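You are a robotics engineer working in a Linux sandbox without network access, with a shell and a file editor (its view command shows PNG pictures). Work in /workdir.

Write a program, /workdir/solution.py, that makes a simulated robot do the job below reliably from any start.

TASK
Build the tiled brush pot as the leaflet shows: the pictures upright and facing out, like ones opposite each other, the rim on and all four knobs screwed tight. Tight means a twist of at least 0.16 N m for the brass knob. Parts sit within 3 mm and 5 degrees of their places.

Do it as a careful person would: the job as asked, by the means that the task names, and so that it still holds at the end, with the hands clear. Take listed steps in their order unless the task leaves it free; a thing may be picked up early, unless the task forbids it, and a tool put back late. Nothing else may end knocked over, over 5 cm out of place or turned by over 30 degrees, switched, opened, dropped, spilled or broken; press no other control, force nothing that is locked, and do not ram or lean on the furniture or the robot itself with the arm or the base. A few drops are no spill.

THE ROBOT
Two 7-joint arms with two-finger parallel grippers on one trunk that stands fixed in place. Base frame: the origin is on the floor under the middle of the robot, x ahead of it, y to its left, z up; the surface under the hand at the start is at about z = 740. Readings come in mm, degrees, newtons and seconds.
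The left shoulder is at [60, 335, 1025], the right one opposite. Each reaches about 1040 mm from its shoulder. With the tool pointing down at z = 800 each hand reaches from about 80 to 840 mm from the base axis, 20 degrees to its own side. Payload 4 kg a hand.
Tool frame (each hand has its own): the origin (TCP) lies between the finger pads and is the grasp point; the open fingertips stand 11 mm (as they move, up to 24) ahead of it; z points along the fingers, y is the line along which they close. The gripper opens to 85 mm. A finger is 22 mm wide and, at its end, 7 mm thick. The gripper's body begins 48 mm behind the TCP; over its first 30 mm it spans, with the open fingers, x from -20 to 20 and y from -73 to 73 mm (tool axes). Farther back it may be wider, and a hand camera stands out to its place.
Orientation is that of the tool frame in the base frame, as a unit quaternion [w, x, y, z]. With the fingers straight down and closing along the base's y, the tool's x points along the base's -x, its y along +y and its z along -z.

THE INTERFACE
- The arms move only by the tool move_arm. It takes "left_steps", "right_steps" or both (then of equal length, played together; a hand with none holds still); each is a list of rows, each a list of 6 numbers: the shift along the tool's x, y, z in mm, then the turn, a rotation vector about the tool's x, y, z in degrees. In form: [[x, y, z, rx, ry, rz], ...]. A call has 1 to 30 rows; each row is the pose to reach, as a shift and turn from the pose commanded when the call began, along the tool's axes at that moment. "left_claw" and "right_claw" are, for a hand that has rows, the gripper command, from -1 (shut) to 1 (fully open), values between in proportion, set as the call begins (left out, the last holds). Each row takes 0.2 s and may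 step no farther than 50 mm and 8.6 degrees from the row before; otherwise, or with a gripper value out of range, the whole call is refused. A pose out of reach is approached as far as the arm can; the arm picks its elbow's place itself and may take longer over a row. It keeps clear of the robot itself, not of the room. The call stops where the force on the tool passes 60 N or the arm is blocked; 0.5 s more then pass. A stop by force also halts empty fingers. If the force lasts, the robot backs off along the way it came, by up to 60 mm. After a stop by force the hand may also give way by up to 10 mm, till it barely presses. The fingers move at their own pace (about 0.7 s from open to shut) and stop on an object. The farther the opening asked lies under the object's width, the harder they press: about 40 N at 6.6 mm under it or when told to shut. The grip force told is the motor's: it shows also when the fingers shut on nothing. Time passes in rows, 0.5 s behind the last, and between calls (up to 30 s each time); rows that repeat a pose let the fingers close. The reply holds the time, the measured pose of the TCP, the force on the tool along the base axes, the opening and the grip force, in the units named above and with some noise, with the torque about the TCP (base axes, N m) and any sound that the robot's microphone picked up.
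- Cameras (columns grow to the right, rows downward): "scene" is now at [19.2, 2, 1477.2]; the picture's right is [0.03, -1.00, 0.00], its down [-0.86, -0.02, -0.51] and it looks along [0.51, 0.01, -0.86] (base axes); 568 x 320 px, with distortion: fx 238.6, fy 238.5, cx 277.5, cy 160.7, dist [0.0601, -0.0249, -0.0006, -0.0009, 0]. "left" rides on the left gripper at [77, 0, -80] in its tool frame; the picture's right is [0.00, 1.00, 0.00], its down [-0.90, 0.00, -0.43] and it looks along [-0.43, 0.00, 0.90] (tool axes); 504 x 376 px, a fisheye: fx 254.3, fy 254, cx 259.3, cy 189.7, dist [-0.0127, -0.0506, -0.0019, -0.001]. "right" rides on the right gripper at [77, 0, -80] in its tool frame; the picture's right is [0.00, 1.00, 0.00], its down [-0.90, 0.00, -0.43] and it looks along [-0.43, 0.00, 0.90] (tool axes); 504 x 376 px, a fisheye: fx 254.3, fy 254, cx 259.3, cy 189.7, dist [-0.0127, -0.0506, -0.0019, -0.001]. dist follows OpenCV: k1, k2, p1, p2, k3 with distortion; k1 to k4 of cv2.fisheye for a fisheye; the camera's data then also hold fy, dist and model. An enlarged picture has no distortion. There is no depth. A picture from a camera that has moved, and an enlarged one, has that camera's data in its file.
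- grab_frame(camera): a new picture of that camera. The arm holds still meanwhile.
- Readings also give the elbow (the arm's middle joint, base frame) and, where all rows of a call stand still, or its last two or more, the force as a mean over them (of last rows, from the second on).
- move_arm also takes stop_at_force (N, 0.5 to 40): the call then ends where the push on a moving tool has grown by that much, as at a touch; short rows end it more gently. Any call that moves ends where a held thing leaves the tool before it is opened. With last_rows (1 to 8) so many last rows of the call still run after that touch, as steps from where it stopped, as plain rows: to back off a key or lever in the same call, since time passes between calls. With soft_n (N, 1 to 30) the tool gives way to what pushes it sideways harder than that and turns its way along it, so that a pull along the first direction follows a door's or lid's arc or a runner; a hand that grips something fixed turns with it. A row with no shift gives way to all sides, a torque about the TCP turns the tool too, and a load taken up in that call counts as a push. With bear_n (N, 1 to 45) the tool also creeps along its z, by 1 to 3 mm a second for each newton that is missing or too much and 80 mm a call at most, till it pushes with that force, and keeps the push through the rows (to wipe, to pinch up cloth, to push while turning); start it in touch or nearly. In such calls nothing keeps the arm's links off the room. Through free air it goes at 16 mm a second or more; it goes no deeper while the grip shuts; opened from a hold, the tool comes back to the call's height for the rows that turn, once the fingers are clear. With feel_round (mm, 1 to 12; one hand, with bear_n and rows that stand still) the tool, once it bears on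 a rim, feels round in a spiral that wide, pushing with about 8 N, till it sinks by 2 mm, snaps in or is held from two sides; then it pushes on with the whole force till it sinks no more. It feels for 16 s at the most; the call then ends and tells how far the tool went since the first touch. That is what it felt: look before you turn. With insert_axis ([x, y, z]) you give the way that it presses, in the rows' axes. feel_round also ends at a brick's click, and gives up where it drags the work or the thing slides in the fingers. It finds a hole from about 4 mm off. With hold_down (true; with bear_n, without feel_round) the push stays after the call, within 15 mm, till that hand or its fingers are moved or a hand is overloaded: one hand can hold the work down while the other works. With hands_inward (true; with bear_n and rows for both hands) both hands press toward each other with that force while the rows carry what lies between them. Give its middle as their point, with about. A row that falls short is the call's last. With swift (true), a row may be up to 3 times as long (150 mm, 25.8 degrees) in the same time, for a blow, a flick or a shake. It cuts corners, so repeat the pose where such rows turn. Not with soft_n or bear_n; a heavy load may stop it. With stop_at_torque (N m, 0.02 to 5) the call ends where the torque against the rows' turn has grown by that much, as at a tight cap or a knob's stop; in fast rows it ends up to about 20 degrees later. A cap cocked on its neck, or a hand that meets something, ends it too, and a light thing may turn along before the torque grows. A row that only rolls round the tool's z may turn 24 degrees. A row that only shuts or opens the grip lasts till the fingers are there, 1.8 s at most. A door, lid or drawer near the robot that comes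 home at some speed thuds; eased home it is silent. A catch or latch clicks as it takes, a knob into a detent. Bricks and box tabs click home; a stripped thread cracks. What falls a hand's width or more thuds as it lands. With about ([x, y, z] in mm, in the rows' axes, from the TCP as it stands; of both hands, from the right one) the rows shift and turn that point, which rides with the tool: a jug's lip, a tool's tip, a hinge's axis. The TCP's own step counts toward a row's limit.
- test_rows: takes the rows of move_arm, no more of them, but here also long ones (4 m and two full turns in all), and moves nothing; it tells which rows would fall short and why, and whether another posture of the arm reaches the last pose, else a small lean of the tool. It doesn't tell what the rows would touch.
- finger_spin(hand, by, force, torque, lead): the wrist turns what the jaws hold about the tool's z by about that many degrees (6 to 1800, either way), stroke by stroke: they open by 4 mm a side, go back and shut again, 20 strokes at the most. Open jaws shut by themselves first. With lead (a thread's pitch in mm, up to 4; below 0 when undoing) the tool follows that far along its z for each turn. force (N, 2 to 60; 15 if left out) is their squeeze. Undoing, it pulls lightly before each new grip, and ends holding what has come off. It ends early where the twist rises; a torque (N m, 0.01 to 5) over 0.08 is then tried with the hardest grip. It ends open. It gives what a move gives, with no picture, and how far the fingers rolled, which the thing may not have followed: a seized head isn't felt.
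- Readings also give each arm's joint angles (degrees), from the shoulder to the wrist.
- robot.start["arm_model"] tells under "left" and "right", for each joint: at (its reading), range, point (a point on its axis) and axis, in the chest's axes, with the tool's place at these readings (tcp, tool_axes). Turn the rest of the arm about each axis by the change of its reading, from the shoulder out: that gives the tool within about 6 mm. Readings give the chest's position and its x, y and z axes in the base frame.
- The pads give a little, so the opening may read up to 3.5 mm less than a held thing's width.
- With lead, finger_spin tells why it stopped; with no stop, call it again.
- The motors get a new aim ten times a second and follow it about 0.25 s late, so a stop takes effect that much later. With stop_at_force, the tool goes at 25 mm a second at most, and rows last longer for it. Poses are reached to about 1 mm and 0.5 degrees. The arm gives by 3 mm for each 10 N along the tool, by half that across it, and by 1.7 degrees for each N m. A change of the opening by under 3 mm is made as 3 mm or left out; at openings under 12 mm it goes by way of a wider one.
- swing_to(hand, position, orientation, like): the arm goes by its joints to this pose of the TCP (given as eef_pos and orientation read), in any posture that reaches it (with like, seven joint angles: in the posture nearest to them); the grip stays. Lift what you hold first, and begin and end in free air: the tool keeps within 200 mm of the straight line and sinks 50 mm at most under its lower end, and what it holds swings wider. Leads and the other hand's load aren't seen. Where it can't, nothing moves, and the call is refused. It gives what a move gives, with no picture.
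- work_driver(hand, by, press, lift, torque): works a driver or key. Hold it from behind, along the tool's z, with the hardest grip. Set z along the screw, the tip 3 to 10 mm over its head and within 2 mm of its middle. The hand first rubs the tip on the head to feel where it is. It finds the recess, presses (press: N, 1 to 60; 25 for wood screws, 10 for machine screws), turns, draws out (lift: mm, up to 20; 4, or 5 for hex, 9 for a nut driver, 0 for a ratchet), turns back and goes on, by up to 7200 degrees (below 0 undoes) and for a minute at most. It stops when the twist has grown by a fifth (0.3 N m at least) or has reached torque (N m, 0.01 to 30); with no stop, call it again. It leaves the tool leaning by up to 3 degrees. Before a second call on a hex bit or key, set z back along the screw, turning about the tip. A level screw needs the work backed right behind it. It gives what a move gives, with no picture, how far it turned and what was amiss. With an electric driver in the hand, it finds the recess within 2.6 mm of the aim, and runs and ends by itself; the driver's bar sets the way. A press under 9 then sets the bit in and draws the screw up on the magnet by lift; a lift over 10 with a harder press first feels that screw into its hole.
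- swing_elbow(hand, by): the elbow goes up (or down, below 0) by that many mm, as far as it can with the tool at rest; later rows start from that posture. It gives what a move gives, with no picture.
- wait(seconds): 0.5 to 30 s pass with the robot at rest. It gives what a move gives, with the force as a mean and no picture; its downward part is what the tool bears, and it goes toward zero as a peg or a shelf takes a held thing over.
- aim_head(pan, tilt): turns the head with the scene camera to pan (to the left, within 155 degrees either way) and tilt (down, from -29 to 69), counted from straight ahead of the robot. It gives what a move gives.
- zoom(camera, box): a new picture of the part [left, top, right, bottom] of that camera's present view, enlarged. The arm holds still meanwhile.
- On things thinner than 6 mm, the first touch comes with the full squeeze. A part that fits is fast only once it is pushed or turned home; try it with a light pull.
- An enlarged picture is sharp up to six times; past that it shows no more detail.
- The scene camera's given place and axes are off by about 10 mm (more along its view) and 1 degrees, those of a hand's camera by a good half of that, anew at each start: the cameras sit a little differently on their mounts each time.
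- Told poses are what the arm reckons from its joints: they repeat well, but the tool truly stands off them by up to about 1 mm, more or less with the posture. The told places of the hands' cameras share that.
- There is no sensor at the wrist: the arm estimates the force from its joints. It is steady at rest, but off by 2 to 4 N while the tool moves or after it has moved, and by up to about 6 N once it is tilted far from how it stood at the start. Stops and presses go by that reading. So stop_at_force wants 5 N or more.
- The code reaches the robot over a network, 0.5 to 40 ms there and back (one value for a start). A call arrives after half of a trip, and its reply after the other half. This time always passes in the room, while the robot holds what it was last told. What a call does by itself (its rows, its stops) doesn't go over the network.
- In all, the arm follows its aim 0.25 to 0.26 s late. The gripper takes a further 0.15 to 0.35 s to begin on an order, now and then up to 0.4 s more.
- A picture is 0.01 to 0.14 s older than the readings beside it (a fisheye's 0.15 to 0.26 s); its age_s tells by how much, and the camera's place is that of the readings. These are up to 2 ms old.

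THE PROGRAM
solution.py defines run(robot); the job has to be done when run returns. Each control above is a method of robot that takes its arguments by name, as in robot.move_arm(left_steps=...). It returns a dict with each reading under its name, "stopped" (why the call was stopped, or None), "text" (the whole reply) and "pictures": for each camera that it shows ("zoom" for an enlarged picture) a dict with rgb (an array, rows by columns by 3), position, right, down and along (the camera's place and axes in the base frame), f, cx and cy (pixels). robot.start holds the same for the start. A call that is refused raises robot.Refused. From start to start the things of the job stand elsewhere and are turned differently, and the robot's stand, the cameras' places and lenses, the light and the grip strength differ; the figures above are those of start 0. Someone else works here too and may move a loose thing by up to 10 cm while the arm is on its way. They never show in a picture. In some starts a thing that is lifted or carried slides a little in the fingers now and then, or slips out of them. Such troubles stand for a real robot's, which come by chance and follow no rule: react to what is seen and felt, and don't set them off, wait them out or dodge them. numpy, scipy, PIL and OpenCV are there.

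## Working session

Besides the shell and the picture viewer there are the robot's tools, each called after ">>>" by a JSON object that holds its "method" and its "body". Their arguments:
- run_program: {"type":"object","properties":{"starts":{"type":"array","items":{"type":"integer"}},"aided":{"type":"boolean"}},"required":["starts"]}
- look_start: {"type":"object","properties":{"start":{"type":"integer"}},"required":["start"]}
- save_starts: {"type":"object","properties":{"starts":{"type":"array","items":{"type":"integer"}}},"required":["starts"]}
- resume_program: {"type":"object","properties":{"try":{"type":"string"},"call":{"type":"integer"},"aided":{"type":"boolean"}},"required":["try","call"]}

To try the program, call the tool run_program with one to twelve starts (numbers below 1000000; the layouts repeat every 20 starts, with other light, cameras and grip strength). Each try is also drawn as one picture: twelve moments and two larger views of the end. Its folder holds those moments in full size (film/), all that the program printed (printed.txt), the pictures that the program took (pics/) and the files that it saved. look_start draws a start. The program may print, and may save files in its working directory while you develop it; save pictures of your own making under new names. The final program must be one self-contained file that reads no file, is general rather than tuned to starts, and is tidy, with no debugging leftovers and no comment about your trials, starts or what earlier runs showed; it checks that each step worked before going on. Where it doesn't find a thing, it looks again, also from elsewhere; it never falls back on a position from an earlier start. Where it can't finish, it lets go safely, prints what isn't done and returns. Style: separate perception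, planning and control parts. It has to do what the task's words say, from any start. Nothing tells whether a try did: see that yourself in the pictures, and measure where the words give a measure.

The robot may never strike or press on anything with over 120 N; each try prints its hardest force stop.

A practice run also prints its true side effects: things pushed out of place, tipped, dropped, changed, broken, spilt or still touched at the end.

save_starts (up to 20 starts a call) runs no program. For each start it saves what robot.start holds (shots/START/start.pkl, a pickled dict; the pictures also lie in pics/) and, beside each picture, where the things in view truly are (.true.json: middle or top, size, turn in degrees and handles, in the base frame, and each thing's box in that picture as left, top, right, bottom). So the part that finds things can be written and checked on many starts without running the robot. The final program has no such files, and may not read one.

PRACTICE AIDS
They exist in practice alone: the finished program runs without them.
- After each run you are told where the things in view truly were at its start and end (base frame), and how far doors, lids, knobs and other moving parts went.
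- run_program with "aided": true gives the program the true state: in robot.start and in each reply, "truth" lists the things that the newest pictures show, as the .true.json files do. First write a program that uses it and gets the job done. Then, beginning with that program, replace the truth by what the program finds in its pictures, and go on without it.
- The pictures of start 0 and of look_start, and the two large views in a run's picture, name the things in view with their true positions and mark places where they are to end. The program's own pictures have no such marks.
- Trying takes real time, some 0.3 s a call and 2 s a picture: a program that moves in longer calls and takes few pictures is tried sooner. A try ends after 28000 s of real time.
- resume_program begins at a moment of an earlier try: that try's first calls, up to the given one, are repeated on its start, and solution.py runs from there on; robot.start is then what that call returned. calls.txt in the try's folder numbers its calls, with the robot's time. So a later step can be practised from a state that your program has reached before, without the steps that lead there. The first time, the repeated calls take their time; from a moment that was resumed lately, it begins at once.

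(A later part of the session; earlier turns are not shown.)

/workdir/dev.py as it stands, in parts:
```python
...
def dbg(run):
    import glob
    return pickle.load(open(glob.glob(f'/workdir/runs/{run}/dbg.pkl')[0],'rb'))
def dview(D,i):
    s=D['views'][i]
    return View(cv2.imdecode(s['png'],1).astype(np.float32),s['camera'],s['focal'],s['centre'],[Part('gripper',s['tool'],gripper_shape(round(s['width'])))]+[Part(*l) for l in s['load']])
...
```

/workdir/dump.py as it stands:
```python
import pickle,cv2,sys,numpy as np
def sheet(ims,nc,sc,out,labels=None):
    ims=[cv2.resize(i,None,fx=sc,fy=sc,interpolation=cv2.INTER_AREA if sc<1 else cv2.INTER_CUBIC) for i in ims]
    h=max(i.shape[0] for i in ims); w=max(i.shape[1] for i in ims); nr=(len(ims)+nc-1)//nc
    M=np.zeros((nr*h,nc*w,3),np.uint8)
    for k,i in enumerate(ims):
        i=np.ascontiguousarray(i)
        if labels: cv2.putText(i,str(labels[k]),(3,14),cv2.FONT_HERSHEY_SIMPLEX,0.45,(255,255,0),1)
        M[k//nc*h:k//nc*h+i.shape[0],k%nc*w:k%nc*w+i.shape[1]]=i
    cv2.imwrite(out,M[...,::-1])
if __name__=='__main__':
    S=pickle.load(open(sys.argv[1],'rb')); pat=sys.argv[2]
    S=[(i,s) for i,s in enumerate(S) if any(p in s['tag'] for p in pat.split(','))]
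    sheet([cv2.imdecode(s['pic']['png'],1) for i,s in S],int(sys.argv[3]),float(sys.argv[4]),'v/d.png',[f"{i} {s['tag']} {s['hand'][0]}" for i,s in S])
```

```bash
cd /workdir && cat src/strays.py; sed -n 126,161p src/survey.py; awk '/^\[232\|/{f=1} f' runs/041_start77/log.txt | grep "examine\|fit#\|search\|REC" | grep -v "basex\|stand\|rack\|knobx\|rimx\|< exam" | cut -c1-150 | head -70
```

```text
# ======================================================================================
# Perception, 3: finding parts that have fallen, however they lie
# ======================================================================================

ANY_POSE = (3.0, 3.0, 3.0, 3.0, 3.0, 3.0)
NEARLY = (1.0, 1.0, 1.0, 1.0, 1.0, 1.0)
SIZES = {'post': (24.0, 24.0, POST_HEIGHT), 'tile': (74.5, 7.0, TILE_HEIGHT - 0.5), 'rim': (120.0, 120.0, RIM_HEIGHT)}
DIRECTIONS = 12


class Sketch:
    """The straight lines in a view, and how near each pixel is to one of each direction."""

    def __init__(self, view):
        self.view = view
        tones = np.log(cv2.GaussianBlur(view.image, (0, 0), 0.8) + 15)
        layers = (100 * tones.mean(2) - 280, 120 * (tones[..., 0] - tones[..., 2]) + 100)
        found = [cv2.createLineSegmentDetector().detect(np.clip(layer, 0, 255).astype(np.uint8))[0] for layer in layers]
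        lines = np.concatenate([np.zeros((0, 2, 2))] + [np.reshape(some, (-1, 2, 2)) for some in found if some is not None])
        spans = lines[:, 1] - lines[:, 0]
        self.nearness = np.zeros((DIRECTIONS, *view.image.shape[:2]), np.float32)
        for direction in range(DIRECTIONS):
            canvas = np.ones(view.image.shape[:2], np.uint8)
            alike = np.abs(wrap(self.direction(spans) - direction, DIRECTIONS)) < 1
            cv2.polylines(canvas, list(np.rint(lines[alike]).astype(np.int32)), False, 0)
            self.nearness[direction] = np.exp(-0.5 * (cv2.distanceTransform(canvas, cv2.DIST_L2, 3) / 2.5) ** 2)
        long = lines[np.linalg.norm(spans, axis=1) > 25]
        self.rays = np.dstack([(long - view.centre) / view.focal, np.ones((len(long), 2))]) @ view.camera[:3, :3].T

    @staticmethod
    def direction(spans):
        return np.arctan2(spans[..., 1], spans[..., 0]) * DIRECTIONS / np.pi

    def evidence(self, points, tangents):
        """For an edge through each point: above zero if a line is there, below if none is, zero outside the picture."""
        pixels, inside = self.view.project(points)
        directions = np.rint(self.direction(self.view.project(points + tangents)[0] - pixels)).astype(int) % DIRECTIONS
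        columns, rows = np.moveaxis(np.rint(pixels * inside[..., None]).astype(int), -1, 0)
        return (self.nearness[directions, rows, columns] - 0.3) * inside

    def crossings(self, other):
        """Both ends of every line in space that a line here and a line in the other view could show."""
        planes = np.cross(other.rays[:, 0], other.rays[:, 1])
        depths = (planes @ (other.view.eye - self.view.eye))[:, None] / (np.einsum('aek,bk->abe', self.rays, planes) + 1e-9)
        ends = self.view.eye + depths[..., None] * self.rays[:, None]
        sights = unit(ends.mean(2) - other.view.eye)
        spread = np.einsum('bk,bk->b', *unit(other.rays).swapaxes(0, 1))
        between = np.all(np.einsum('abk,bek->abe', sights, unit(other.rays)) > spread[:, None], axis=2)
        length = np.linalg.norm(ends[:, :, 1] - ends[:, :, 0], axis=2)
        heights = ends[..., 2] - TABLE_Z
        fits = between & (length > 30) & (length < 130) & np.all((heights > -4) & (heights < 230), axis=2)
        return np.nonzero(fits)[0], ends[fits]


def unexplained_edges(sketches, known):
    """Both ends of the straight edges in space that several views show and that belong to nothing known."""
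    solids, edges = Solids(known), []
    for sketch in sketches:
        lines, ends = map(np.concatenate, zip(*(sketch.crossings(other) for other in sketches if other is not sketch)))
        spans = ends[:, 1:] - ends[:, :1]
        points = ends[:, :1] + np.linspace(0.1, 0.9, 6)[:, None] * spans
        scores = sum(other.evidence(points, unit(spans)).mean(1) for other in sketches)
        for line in np.unique(lines):
            best = np.argmax(np.where(lines == line, scores, -np.inf))
            is_plain = scores[best] > 1.2 and ends[best, :, 2].mean() > TABLE_Z + 1.5
            if is_plain and max(solids.clearance(point[None]) for point in points[best]) > 3:
                edges.append((scores[best], ends[best]))
    distinct = []
    for _, ends in sorted(edges, key=lambda edge: -edge[0]):
        if all(min(np.abs(ends - other).max(), np.abs(ends[::-1] - other).max()) > 5 for other in distinct):
            distinct.append(ends)
    return distinct[:150]


def boxes_on(edge, size):
    """Poses of a box that has a corner at an end of the edge and one of its own long edges along it."""
    poses = []
    for (start, end), axis in itertools.product((edge, edge[::-1]), {size.index(length) for length in size if length > 70}):
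        along = unit(end - start)
        across = unit(np.cross(along, (0.31, 0.52, 0.8)))
        frame = np.roll(np.column_stack([along, across, np.cross(along, across)]), axis, axis=1)
        poses += [pose(start, turn(along * roll) @ frame) @ pose((size[0] / 2, size[1] / 2, 0)) for roll in range(0, 360, 8)]
    return poses


def guess_boxes(kind, views, known):
    """Box-like parts that the views suggest, the likeliest first, each with a plain shape."""
    size = SIZES[kind]
    coarse, fine = (plain_shape(size[0] / 2, size[1] / 2, size[2], spacing) for spacing in (20.0, 4.0))
    sketches = [Sketch(view) for view in views]
    poses = np.reshape([boxes_on(edge, size) for edge in unexplained_edges(sketches, known)], (-1, 4, 4))
    points = np.einsum('nij,pj->npi', poses[:, :3, :3], coarse.points) + poses[:, None, :3, 3]
    lowest = points[..., 2].min(1)
    possible = (lowest > TABLE_Z - 5) & (lowest < TABLE_Z + ROD_TIP)
    poses, points = poses[possible], points[possible]
    tangents = np.einsum('nij,pj->npi', poses[:, :3, :3], coarse.tangents)
    scores = np.zeros(len(poses))
    for sketch in sketches:
        sight = np.einsum('nji,nj->ni', poses[:, :3, :3], sketch.view.eye - poses[:, :3, 3])[:, None] - coarse.points
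        facing = (np.einsum('pfk,npk->npf', coarse.faces, sight) > 0).any(2)
        scores += (sketch.evidence(points, tangents) * facing).mean(1)
    solids, guesses = Solids(known), []
    for i in np.argsort(-scores)[:3000]:
        part = Part(kind, poses[i], fine)
        distances = np.array([np.linalg.norm(part.middle - other.middle) for other in guesses])
        if np.all(distances > 8) and np.sum(distances < 60) < 3 and solids.clearance(points[i]) > -3.5:
            guesses.append(part)
        if len(guesses) == 14:
            break
    fits = sorted((fitted(part, views, ANY_POSE, known) for part in guesses), key=lambda fit: -fit[0])
    return [part for clearness, part in fits if clearness > 0.25]


def brass_in(view):
    """Which pixels look like brass, a purer yellow than any wood."""
    tones = np.log(cv2.GaussianBlur(view.image, (0, 0), 1.0) + 6)
    red, green, blue = np.moveaxis(tones, 2, 0)
    return ((2 * green - red - blue > 0.55) & (red - green > -0.03)).astype(np.uint8)


def guess_knobs(views, known):
    """Knobs, taken to stand upright, where several views show a spot of brass; the likeliest first."""
    masks, rays = [brass_in(view) for view in views], []
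    for view, mask in zip(views, masks):
        _, _, sizes, middles = cv2.connectedComponentsWithStats(cv2.morphologyEx(mask, cv2.MORPH_OPEN, np.ones((3, 3))))
        sights = np.c_[(middles - view.centre) / view.focal, np.ones(len(middles))] @ view.camera[:3, :3].T
        rays += [(view.eye, unit(sight)) for sight in sights[1:][sizes[1:, cv2.CC_STAT_AREA] > 20]]
    spots = []
    for (eye, sight), (other_eye, other_sight) in itertools.combinations(rays, 2):
        if sight @ other_sight < 0.985:
            (depth, _), (miss,), _, _ = np.linalg.lstsq(np.c_[sight, -other_sight], other_eye - eye, rcond=None)
            spot = eye + depth * sight
            if miss < 5 ** 2 and TABLE_Z + 3 < spot[2] < TABLE_Z + ROD_TIP + 20:
                spots.append(spot)
    inner, outer = (np.c_[polygon(radius, 12), np.zeros(12)] for radius in (6, 18))
    solids, knobs = Solids(known), []

    def evidence(spot):
        shown = [(view.sample(spot + np.array([inner, outer]), mask).mean(1), view.shows(spot + inner, known).mean())
                 for view, mask in zip(views, masks)]
        return sum((inside - outside - 0.25) * share for (inside, outside), share in shown)

    scored = [(evidence(spot), spot) for spot in spots if solids.clearance(spot[None]) > 4]
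    for score, spot in sorted(scored, key=lambda pair: -pair[0]):
        if score > 0.5 and all(np.linalg.norm(spot - knob.middle) > 16 for knob in knobs):
            knobs.append(Part('knob', pose(spot - UP * 9.5)))
    return knobs


def guess_strays(kind, views, known):
    guesses = guess_knobs(views, known) if kind == 'knob' else guess_boxes(kind, views, known)
    return [part for part in guesses if 230 < part.middle[0] < 920 and abs(part.middle[1]) < 760]


def still_there(parts, views, known):
    """Those of the parts that the views suggest to be about where they were."""
    fits = [fitted(part, views, ANY_POSE, known) for part in parts]
    return [part for clearness, part in fits if clearness > 0.2]


def guess_seated(kind, places, base, views, known):
    """Parts that the views suggest in the pot's free places; a post may have come down on its rod turned any way."""
    yaws = (0, 30, 60) if kind == 'post' else (0,)
    fits = [best_fit([Part(kind, base.pose @ seats(kind, place)[0] @ upright(0, 0, 4 * bool(yaw), yaw)) for yaw in yaws],
                     views, ANY_POSE, known) for place in places]
    return [part for clearness, part in sorted(fits, key=lambda fit: -fit[0]) if clearness > 0.2]


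def fitted(part, views, slack, others):
    """How clearly the views show the part near its pose, and the part as they show it."""
    seen = match([part], views, slack, others)
    return seen.support, part.at(seen.motion @ part.pose)


def best_fit(parts, views, slack, others):
    return max((fitted(part, views, slack, others) for part in parts), key=lambda fit: fit[0])


def turned_about_middle(part, vector):
    middle = pose((0, 0, part.shape.boxes[:, 1, 2].max() / 2))
    return part.at(part.pose @ middle @ pose(rotation=turn(vector)) @ inverse(middle))


def recognise_post(guess, views, others):
    post = Part('post', guess.pose)
    post = best_fit([turned_about_middle(post, UP * yaw) for yaw in range(0, 360, 90)], views, NEARLY, others)[1]
    ways = [post, turned_about_middle(post, 180 * unit(np.array([1.0, 1.0, 0.0])))]
    return max(ways, key=lambda way: support([Part('post', way.pose, SHAPES['post ends'])], views, others))


def yellow_stripe(tile, views, others):
    """How much yellower than its middle the top of the tile's -y face looks."""
    x, z = np.meshgrid(np.linspace(-33, 33, 23), (95.5, 84, 70, 55))
    points = transform(tile.pose, np.dstack([x, np.full(x.shape, -3.6), z]))
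    stripes = [0.0]
    for view in views:
        shown = view.shows(points.reshape(-1, 3), others).reshape(x.shape)
        if unit(view.eye - tile.middle) @ tile.pose[:3, 1] < -0.12 and shown.mean(1).min() > 0.2:
            tones = np.log(view.sample(points) + 4)
            yellow = tones[..., :2].min(2) - tones[..., 2]
            stripes.append(np.median(yellow[0][shown[0]]) - np.median(yellow[1:][shown[1:]]))
    return max(stripes)


def recognise_tile(guess, views, others):
    """A tile that hides its picture is taken to have it underneath, with its top towards the robot."""
    tile = fitted(Part('tile', guess.pose), views, NEARLY, others)[1]
    ways = [turned_about_middle(tile, vector) for vector in np.r_[np.zeros((1, 3)), 180 * np.eye(3)]]
    tile = max(ways, key=lambda way: yellow_stripe(way, views, others))
    if yellow_stripe(tile, views, others) > 0.3:
        tile.picture = picture_on(tile, views, others)
        return tile
    return max(ways, key=lambda way: way.pose[2, 1] + way.pose[2, 2] - 0.2 * way.pose[0, 2])


def recognise_rim(guess, views, others):
    rim = Part('rim', guess.pose)
    return fitted(rim if rim.pose[2, 2] > 0 else turned_about_middle(rim, (180, 0, 0)), views, NEARLY, others)[1]


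def bore_evidence(knob, views, others):
    """1 if the views that face the knob's foot show a dark hole in it, -1 if they show none, 0 if none faces it."""
    rings = transform(knob.pose, [np.c_[polygon(radius, 12), np.zeros(12)] for radius in (1.2, 5.2)])
    facing = [view for view in views if unit(view.eye - knob.middle) @ knob.pose[:3, 2] < -0.3
              and view.shows(rings[0], others).all()]
    tones = [np.median(np.log(view.sample(rings).mean(2) + 4), axis=1) for view in facing]
    return np.sign(np.median([outer - inner for inner, outer in tones]) - 0.5) if tones else 0


def recognise_knob(guess, views, others):
    """Tries the knob's axis in every direction, then its flats; its bore tells its foot from its dome."""
    nearer = [knob for knob in guess_knobs(views, others) if np.linalg.norm(knob.middle - guess.middle) < 15]
    knob = Part('knob', pose(nearer[0].pose[:3, 3] if nearer else guess.middle - UP * 9.5))
    ways = [turned_about_middle(knob, turn(UP * heading) @ (tilt, 0, 0))
            for tilt, count in ((0, 1), (35, 6), (65, 9), (90, 12), (125, 9), (155, 6), (180, 1))
            for heading in np.arange(count) * 360 / count]
    knob = best_fit(ways, views, (1.5, 1.5, 1.5, 12, 12, 8), others)[1]
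    fits = [best_fit([turned_about_middle(way, UP * yaw) for yaw in (0, -10, 10)], views, (1, 1, 1, 4, 4, 4), others)
            for way in (knob, turned_about_middle(knob, (180, 0, 0)))]
    return max(fits, key=lambda fit: fit[0] + 0.2 * bore_evidence(fit[1], views, others))[1]


def recognise(guess, views, others):
    """The part that close views show near a guess, with its pose and which way round it is; or None."""
    if guess.kind != 'knob':
        guess = fitted(guess, views, ANY_POSE, others)[1]
    recognisers = {'post': recognise_post, 'tile': recognise_tile, 'rim': recognise_rim, 'knob': recognise_knob}
    part = recognisers[guess.kind](guess, views, others)
    clearness = np.median([fitted(part, [view], NEARLY, others)[0] for view in views])
    return part if clearness > 0.33 else None
        return None
    return 'fish' if fish > flower else 'flower'


def turned_to_grooves(post, views, others):
    """The post's pose, turned by quarters so that its grooves lie where the views show notches in its top."""
    sides = [post.pose @ upright(0, 0, 0, yaw) for yaw in range(0, 360, 90)]
    notched = np.array([support([Part('post', side, SHAPES['notch'])], views, others) for side in sides])
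    return sides[np.argmax(notched + np.roll(notched, -1))]


def locate(part, view, others, slacks=None):
    """The pose of an upright part near where it is expected, or None."""
    slacks = slacks or ((UNMOVED, ON_TABLE) if part.kind in ('rim', 'knob') else (IN_HOLDER,))
    slack = slacks[-1]
    seen = match_near_first([part], [view], slacks, others)
    part = part.at(seen.motion @ part.pose)
    turns = {'post': lambda: [turned_to_grooves(part, [view], others)],
             'knob': lambda: [part.pose @ upright(0, 0, 0, yaw) for yaw in (0, -10, 10)]}.get(part.kind, lambda: [part.pose])
    seen, start = max(((match([part.at(start)], [view], (1, 1, *slack[2:]), others), start) for start in turns()),
                      key=lambda pair: pair[0].support)
    return seen.motion @ start if seen.found else None


def identify(expected, view, others):
    """The post or tile that stands at a place in a holder, or None; a tile counts only if its picture shows."""
    found = locate(expected, view, others)
    if found is None:
        return None
    if expected.kind == 'post':
        return expected.at(found)
    for tile in (expected.at(found), expected.at(found @ upright(0, 0, 0, 180))):
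        tile.picture = picture_on(tile, [view], others)
        if tile.picture:
            return tile
    return None
[232|366]   fit#224 near tilex1 v60x1 s0.34 d[-0.1  0.3 -0. ] r[ 0.  -0.1  0.1] vs truth [  3.7  -4.2 -39.6] yaw -1.0
[232|366]   fit#225 near tilex1 v60x1 s0.34 d[-0.1  0.3 -0.4] r[0.1 0.  0.1] vs truth [  3.9  -4.5 -39.3] yaw -0.9
[232|366]   fit#226 near tilex1 v60x1 s0.34 d[-0.2  0.4  4.4] r[-0.1 -0.1  0.1] vs truth [  3.8  -4.4 -39.4] yaw -0.9
[232|366]   fit#227 near tilex1 v60x1 s0.32 d[-0.2  0.5  9.1] r[-0.1 -0.   0.1] vs truth [  3.8  -4.3 -39.8] yaw -0.9
[232|366]   fit#228 near tilex1 v60x1 s0.29 d[-0.8  1.5  2.9] r[0.7 0.6 0. ] vs truth [  3.2  -3.3 -51. ] yaw -1.0
[232|366]   fit#229 near tilex1 v60x1 s0.28 d[-1.2  2.2  2.8] r[0.8 0.8 0. ] vs truth [  2.8  -2.6 -56.1] yaw -1.0
[232|366]   fit#230 near tilex1 v60x1 s0.27 d[-1.4  2.5  4.1] r[1.  1.  0.1] vs truth [  2.6  -2.3 -59.8] yaw -1.0
[232|366]   fit#231 near tilex1 v60x1 s0.34 d[-0.1  0.3 -0. ] r[ 0.  -0.1  0.1] vs truth [  3.7  -4.2 -39.6] yaw -1.0
[239|376] > examine tile fish [ 719.7 -369.8  780.3] tilt 0
[248|387]   fit#232 recognise tilex1 v61x3 s0.08 d[0.2 4.2 7.9] r[ 1.2 -3.2  1.4] 
[248|387]   fit#233 recognise_tile tilex1 v61x3 s0.08 d[-0.2  0.5  0.2] r[-0.3  0.  -0. ] 
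[248|387]   fit#234 recognise tilex1 v61x1 s0.10 d[ 0.1  0.3 -0.1] r[0.8 0.5 0. ] vs truth [-12.2  28.2  -1.7] yaw 0.4
[248|387]   fit#235 recognise tilex1 v62x1 s0.13 d[-0.2 -0.3  0.2] r[0.4 0.6 0. ] vs truth [-12.4  27.6  -1.3] yaw 0.4
[248|387]   fit#236 recognise tilex1 v63x1 s0.10 d[1.6 0.7 0.2] r[-0.2 -0.4  0.4] vs truth [-10.6  28.6  -1.4] yaw 0.7
[248|387] REC None [61, 62, 63] | truth ('tall fish tile', [732.0, -393.0, 790.0], 0, -62.0)
[267|417]   fit#249 take_stock tilex1 v64x8 s0.45 d[ 0.  -0.4 -0.1] r[-0.2  0.2  0.2] 
[267|417]   fit#250 take_stock tilex1 v64x8 s0.33 d[ 0.3 -1.2 -0.9] r[-0.2  0.2  0.2] 
[270|429]   fit#251 match_near_first/locate tilex1 v72x1 s0.20 d[-5.5 -6.  -0.3] r[-0.8 -0.3 -0.9] vs truth [57.5 -3.8 -1.9] yaw 179.0
[270|429]   fit#252 identify/inspect tilex1 v72x1 s0.20 d[ 0.1  0.1 -0.1] r[ 0.1 -0.1  0. ] vs truth [57.6 -3.8 -2. ] yaw 179.1
[271|429]   fit#253 match_near_first/locate tilex1 v73x1 s0.23 d[-9.5  4.9 -0.2] r[ 0.6 -0.8  0. ] vs truth [-70.4   0.7  -1.9] yaw 180.0
[271|429]   fit#254 identify/inspect tilex1 v73x1 s0.21 d[-0.3  0.3  0. ] r[0.3 0.3 0.1] vs truth [-70.7   1.   -1.9] yaw -179.9
[276|443]   fit#255 match_near_first/locate tilex1 v74x1 s0.17 d[2.8 4.5 0.1] r[ 1.5  0.2 -0.9] vs truth [-58.2   0.7  -1.5] yaw 179.1
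[276|443]   fit#256 identify/inspect tilex1 v74x1 s0.18 d[-0.   0.8  0. ] r[ 1.1  0.1 -0.5] vs truth [-58.2   1.5  -1.5] yaw 178.6
[277|443]   fit#257 match_near_first/locate tilex1 v75x1 s0.26 d[ 9.9  9.5 -0.7] r[-0.3  0.7 -2.3] vs truth [-51.    5.3  -2.4] yaw 177.7
[277|443]   fit#258 identify/inspect tilex1 v75x1 s0.26 d[-0. -0.  0.] r[ 0.1  0.1 -0.1] vs truth [-51.    5.3  -2.4] yaw 177.6
[277|443] > search ('post', 0)
[277|443] < search 
[277|443] > search ('tile', 1)
[277|443]   fit#259 still_there tilex1 v64x8 s0.28 d[ 3.1 -2.5  2.2] r[ 2.  -0.3  2.4] 
[277|443]   fit#260 still_there tilex1 v64x8 s0.22 d[ 1.3 -4.9  3.3] r[-6.1  1.7  1. ] 
[277|443]   fit#261 still_there tilex1 v64x8 s0.15 d[-3.2 -3.7  4.2] r[ 2.2 -1.8 -1.8] 
[277|443] > examine tile fish [ 722.8 -372.2  782.5] tilt 2
[286|454]   fit#262 recognise tilex1 v76x3 s0.08 d[-2.7  6.2  6. ] r[-0.3 -2.5 -0.9] 
[286|454]   fit#263 recognise_tile tilex1 v76x3 s0.09 d[ 0.  -0.2  0. ] r[-0.3 -0.1 -0.1] 
[286|454]   fit#264 recognise tilex1 v76x1 s0.11 d[-1.3  0.4  0.6] r[-0.5  1.5  0. ] vs truth [-13.2  27.2  -1. ] yaw 0.6
[286|454]   fit#265 recognise tilex1 v77x1 s0.14 d[0.2 0.3 0.1] r[ 0.4 -0.2 -0.1] vs truth [-11.7  27.1  -1.5] yaw 0.5
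[286|454]   fit#266 recognise tilex1 v78x1 s0.11 d[1.5 1.2 0.2] r[ 0.2 -0.1  0.3] vs truth [-10.4  28.   -1.4] yaw 0.9
[286|454] REC None [76, 77, 78] | truth ('tall fish tile', [732.0, -393.0, 790.0], 0, -62.0)
[286|454] > examine tile fish [ 518.9 -235.1  805.6] tilt 6
[292|464]   fit#267 recognise tilex1 v79x3 s0.22 d[ 2.6 -2.8 -2.5] r[ 4.2  3.9 -0.7] 
[292|464]   fit#268 recognise_tile tilex1 v79x3 s0.16 d[ 0.1  0.  -0.2] r[ 0.1 -0.1  0.2] 
[292|464]   fit#269 recognise tilex1 v79x1 s0.23 d[-0.1  0.9 -0.3] r[-0.7 -0.   0.1] vs truth [-56.3 -11.    0.6] yaw -179.4
[292|464]   fit#270 recognise tilex1 v80x1 s0.12 d[ 0.9 -0.4 -0.3] r[-1.5  2.6  0.2] vs truth [-55.4 -12.3   0.5] yaw -179.3
[292|464]   fit#271 recognise tilex1 v81x1 s0.33 d[ 0.1  0.  -0.3] r[-0.   0.3 -0.1] vs truth [-56.2 -11.9   0.6] yaw -179.5
[292|464] REC None [79, 80, 81] | truth ('tall flower tile', [578.0, -226.0, 802.0], 0, -87.0)
[292|464]   fit#272 <genexpr> tilex1 v64x8 s0.20 d[ 0.4  1.9 -2.8] r[-0.9 -1.  -3.3] 
[292|464]   fit#273 <genexpr> tilex1 v64x8 s0.12 d[-1.2  0.1  2.3] r[-1.2  2.  -0.9] 
[292|464]   fit#274 <genexpr> tilex1 v64x8 s0.28 d[1.2 0.6 1.9] r[-1.   1.9 -2.1] 
[292|464] > examine tile None [536.6 -84.1 807.4] tilt 2
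[298|476]   fit#275 recognise tilex1 v82x3 s0.19 d[ 0.5 -2.7  4.1] r[-1.7 -2.7  1.5] 
[298|476]   fit#276 recognise_tile tilex1 v82x3 s0.21 d[ 0.1  0.2 -0. ] r[0.2 0.  0.2] 
[298|476]   fit#277 recognise tilex1 v82x1 s0.22 d[0.1 0.3 0.1] r[-0.   0.6 -1.2] vs truth [-76.7 -45.3   4.6] yaw -1.3
[298|476]   fit#278 recognise tilex1 v83x1 s0.24 d[-0.3  0.1 -0.1] r[-0.3 -0.2 -0.4] vs truth [-77.1 -45.5   4.5] yaw -0.4
[298|476]   fit#279 recognise tilex1 v84x1 s0.18 d[-1.3 -0.8  0.1] r[-0.6  0.9 -0.3] vs truth [-78.1 -46.4   4.6] yaw -0.4
[298|476] REC None [82, 83, 84] | truth ('tall fish tile', [614.0, -41.0, 807.0], 0, 119.0)
[298|476] > examine tile None [597.1 -99.9 802.9] tilt 2
[304|485]   fit#280 recognise tilex1 v85x3 s0.12 d[-0.9 -0.2  6.8] r[-3.8 -1.6 -0.8] 
[304|485]   fit#281 recognise_tile tilex1 v85x3 s0.16 d[ 0.4 -0.8  0.1] r[0.2 0.2 0.6] 
[304|485]   fit#282 recognise tilex1 v85x1 s0.25 d[-0.2  0.4  1.5] r[ 0.3 -2.2 -0.3] vs truth [-17.7 -59.5   4.4] yaw 86.5
[304|485]   fit#283 recognise tilex1 v86x1 s0.22 d[-0.1  0.5  0.7] r[-1.   1.2  0.2] vs truth [-17.6 -59.4   3.6] yaw 87.1
[304|485]   fit#284 recognise tilex1 v87x1 s0.14 d[ 0.   0.3 -0.3] r[-0.1 -0.4  0.7] vs truth [-17.4 -59.6   2.6] yaw 87.6
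[304|485] REC None [85, 86, 87] | truth ('tall fish tile', [614.0, -41.0, 807.0], 0, 119.0)
[304|485]   fit#285 <genexpr> tilex1 v64x8 s0.60 d[ 2.4 -4.  -9.5] r[-4.8  0.8  0.5] 
[304|485]   fit#286 <genexpr> tilex1 v64x8 s0.41 d[ 0.9  2.3 -3.5] r[-0.6  1.4  1.8] 
[304|485]   fit#287 <genexpr> tilex1 v64x8 s0.53 d[ 0.2  6.3 -6.2] r[-0.7 -5.2  0.4] 
[304|485]   fit#288 <genexpr> tilex1 v64x8 s0.39 d[ 1.2  0.  -0.9] r[ 0.2  1.5 -0.5] 
[304|485]   fit#289 <genexpr> tilex1 v64x8 s0.52 d[ 1.8  1.  -5.6] r[-2.2 -1.9  1. ] 
[304|485]   fit#290 <genexpr> tilex1 v64x8 s0.26 d[ 3.   4.9 -5.6] r[2.7 2.  3.4] 
[304|485]   fit#291 <genexpr> tilex1 v64x8 s0.34 d[0.4 5.8 0.9] r[ 0.8 -2.8 -0.1] 
[304|485]   fit#292 <genexpr> tilex1 v64x8 s0.30 d[-3.9  2.9  1.3] r[-2.7 -3.  -0.5] 
```

```bash
cd /workdir && cat > t54.py <<'EOF'
from dev import *
D=dbg(sys.argv[1]); ids=list(map(int,sys.argv[2:]))
sheet([dview(D,i).image.astype(np.uint8) for i in ids],3 if len(ids)<10 else 4,0.75,'/tmp/m.png',ids)
EOF
python t54.py 041_start77 61 62 63 76 77 78 88 89 90
```

```text
(no output)
```

View /tmp/m.png

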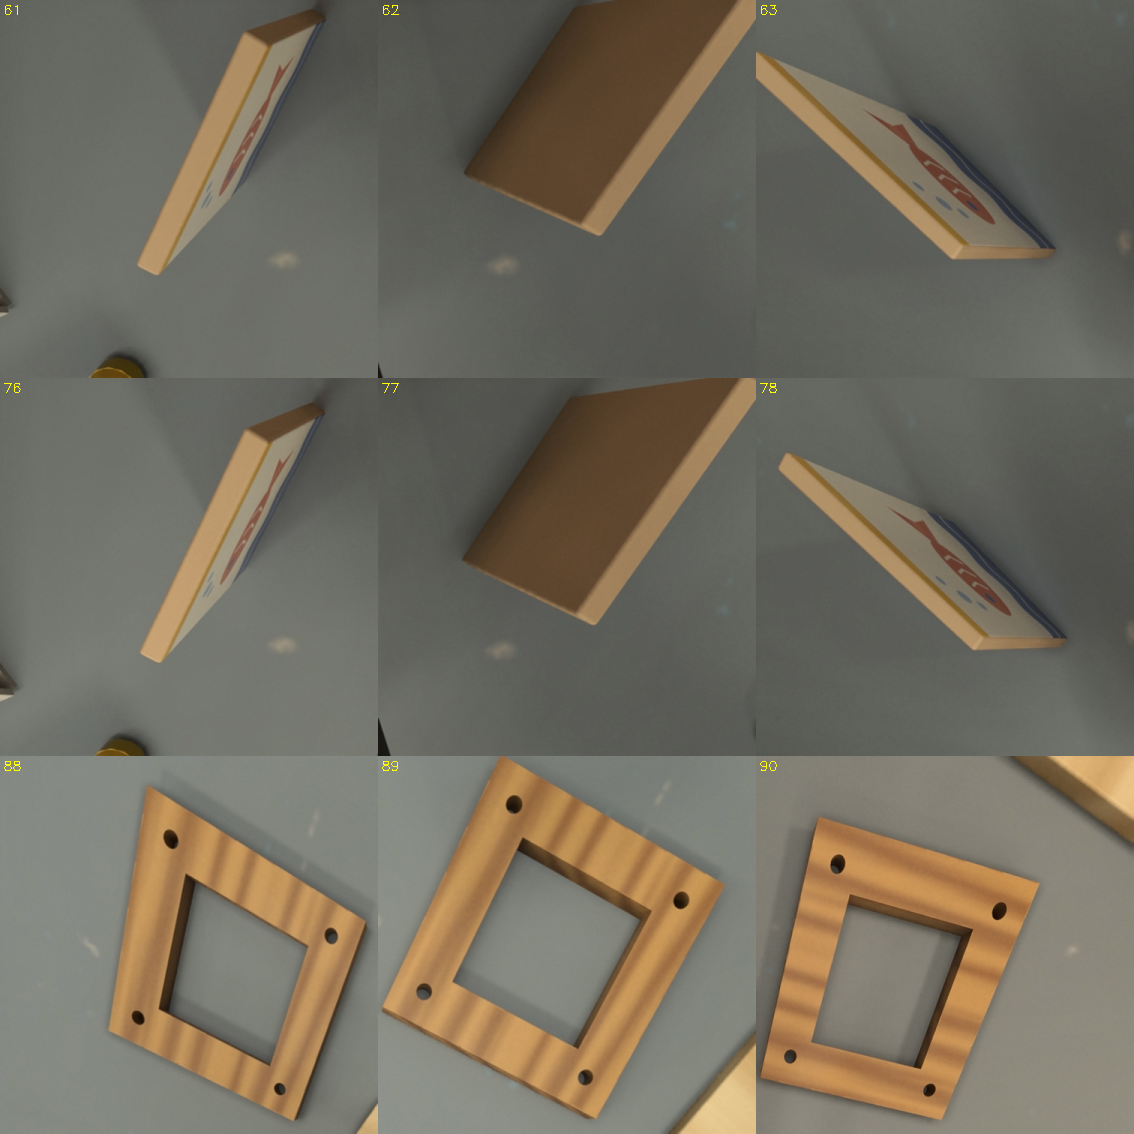

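```bash
cd /workdir && ls && wc -l src/*.py && diff -rq src src_a
```

```text
armdev.py
base_lib.py
build.py
dev.py
dump.py
ed.py
ev.sh
final_a.py
held.py
held_cases.pkl
lay.py
lg.sh
log.txt
main.py
meas.py
mont.py
pics
probe009.py
pv.py
runs
shots
solution.py
src
src_014
src_016
src_a
start0
sur.py
sv.py
t0.py
t1.py
t10.py
t11.py
t12.py
t13.py
t14.py
t15.py
t16.py
t17.py
t18.py
t19.py
t2.py
t20.py
t21.py
t22.py
t23.py
t24.py
t25.py
t26.py
t27.py
t28.py
t29.py
t3.py
t30.py
t31.py
t32.py
t33.py
t34.py
t35.py
t36.py
t37.py
t38.py
t39.py
t4.py
t40.py
t41.py
t42.py
t43.py
t44.py
t45.py
t46.py
t47.py
t48.py
t49.py
t5.py
t50.py
t51.py
t52.py
t53.py
t54.py
t6.py
t7.py
t8.py
t9.py
tab.py
v
    51 src/arm0.py
   257 src/control.py
    94 src/debug.py
   286 src/edges.py
    26 src/exp1.py
    12 src/exp10.py
     4 src/exp11.py
    12 src/exp12.py
    10 src/exp13.py
    43 src/exp2.py
    11 src/exp3.py
    33 src/exp4.py
    34 src/exp5.py
    32 src/exp6.py
    30 src/exp7.py
    35 src/exp8.py
    13 src/exp9.py
   107 src/geometry.py
     7 src/head.py
   603 src/job.py
   322 src/parts.py
   365 src/planning.py
   150 src/regrip.py
   252 src/strays.py
   161 src/survey.py
  2950 total
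Files src/control.py and src_a/control.py differ
Files src/edges.py and src_a/edges.py differ
Only in src: exp13.py
Files src/job.py and src_a/job.py differ
Files src/parts.py and src_a/parts.py differ
```

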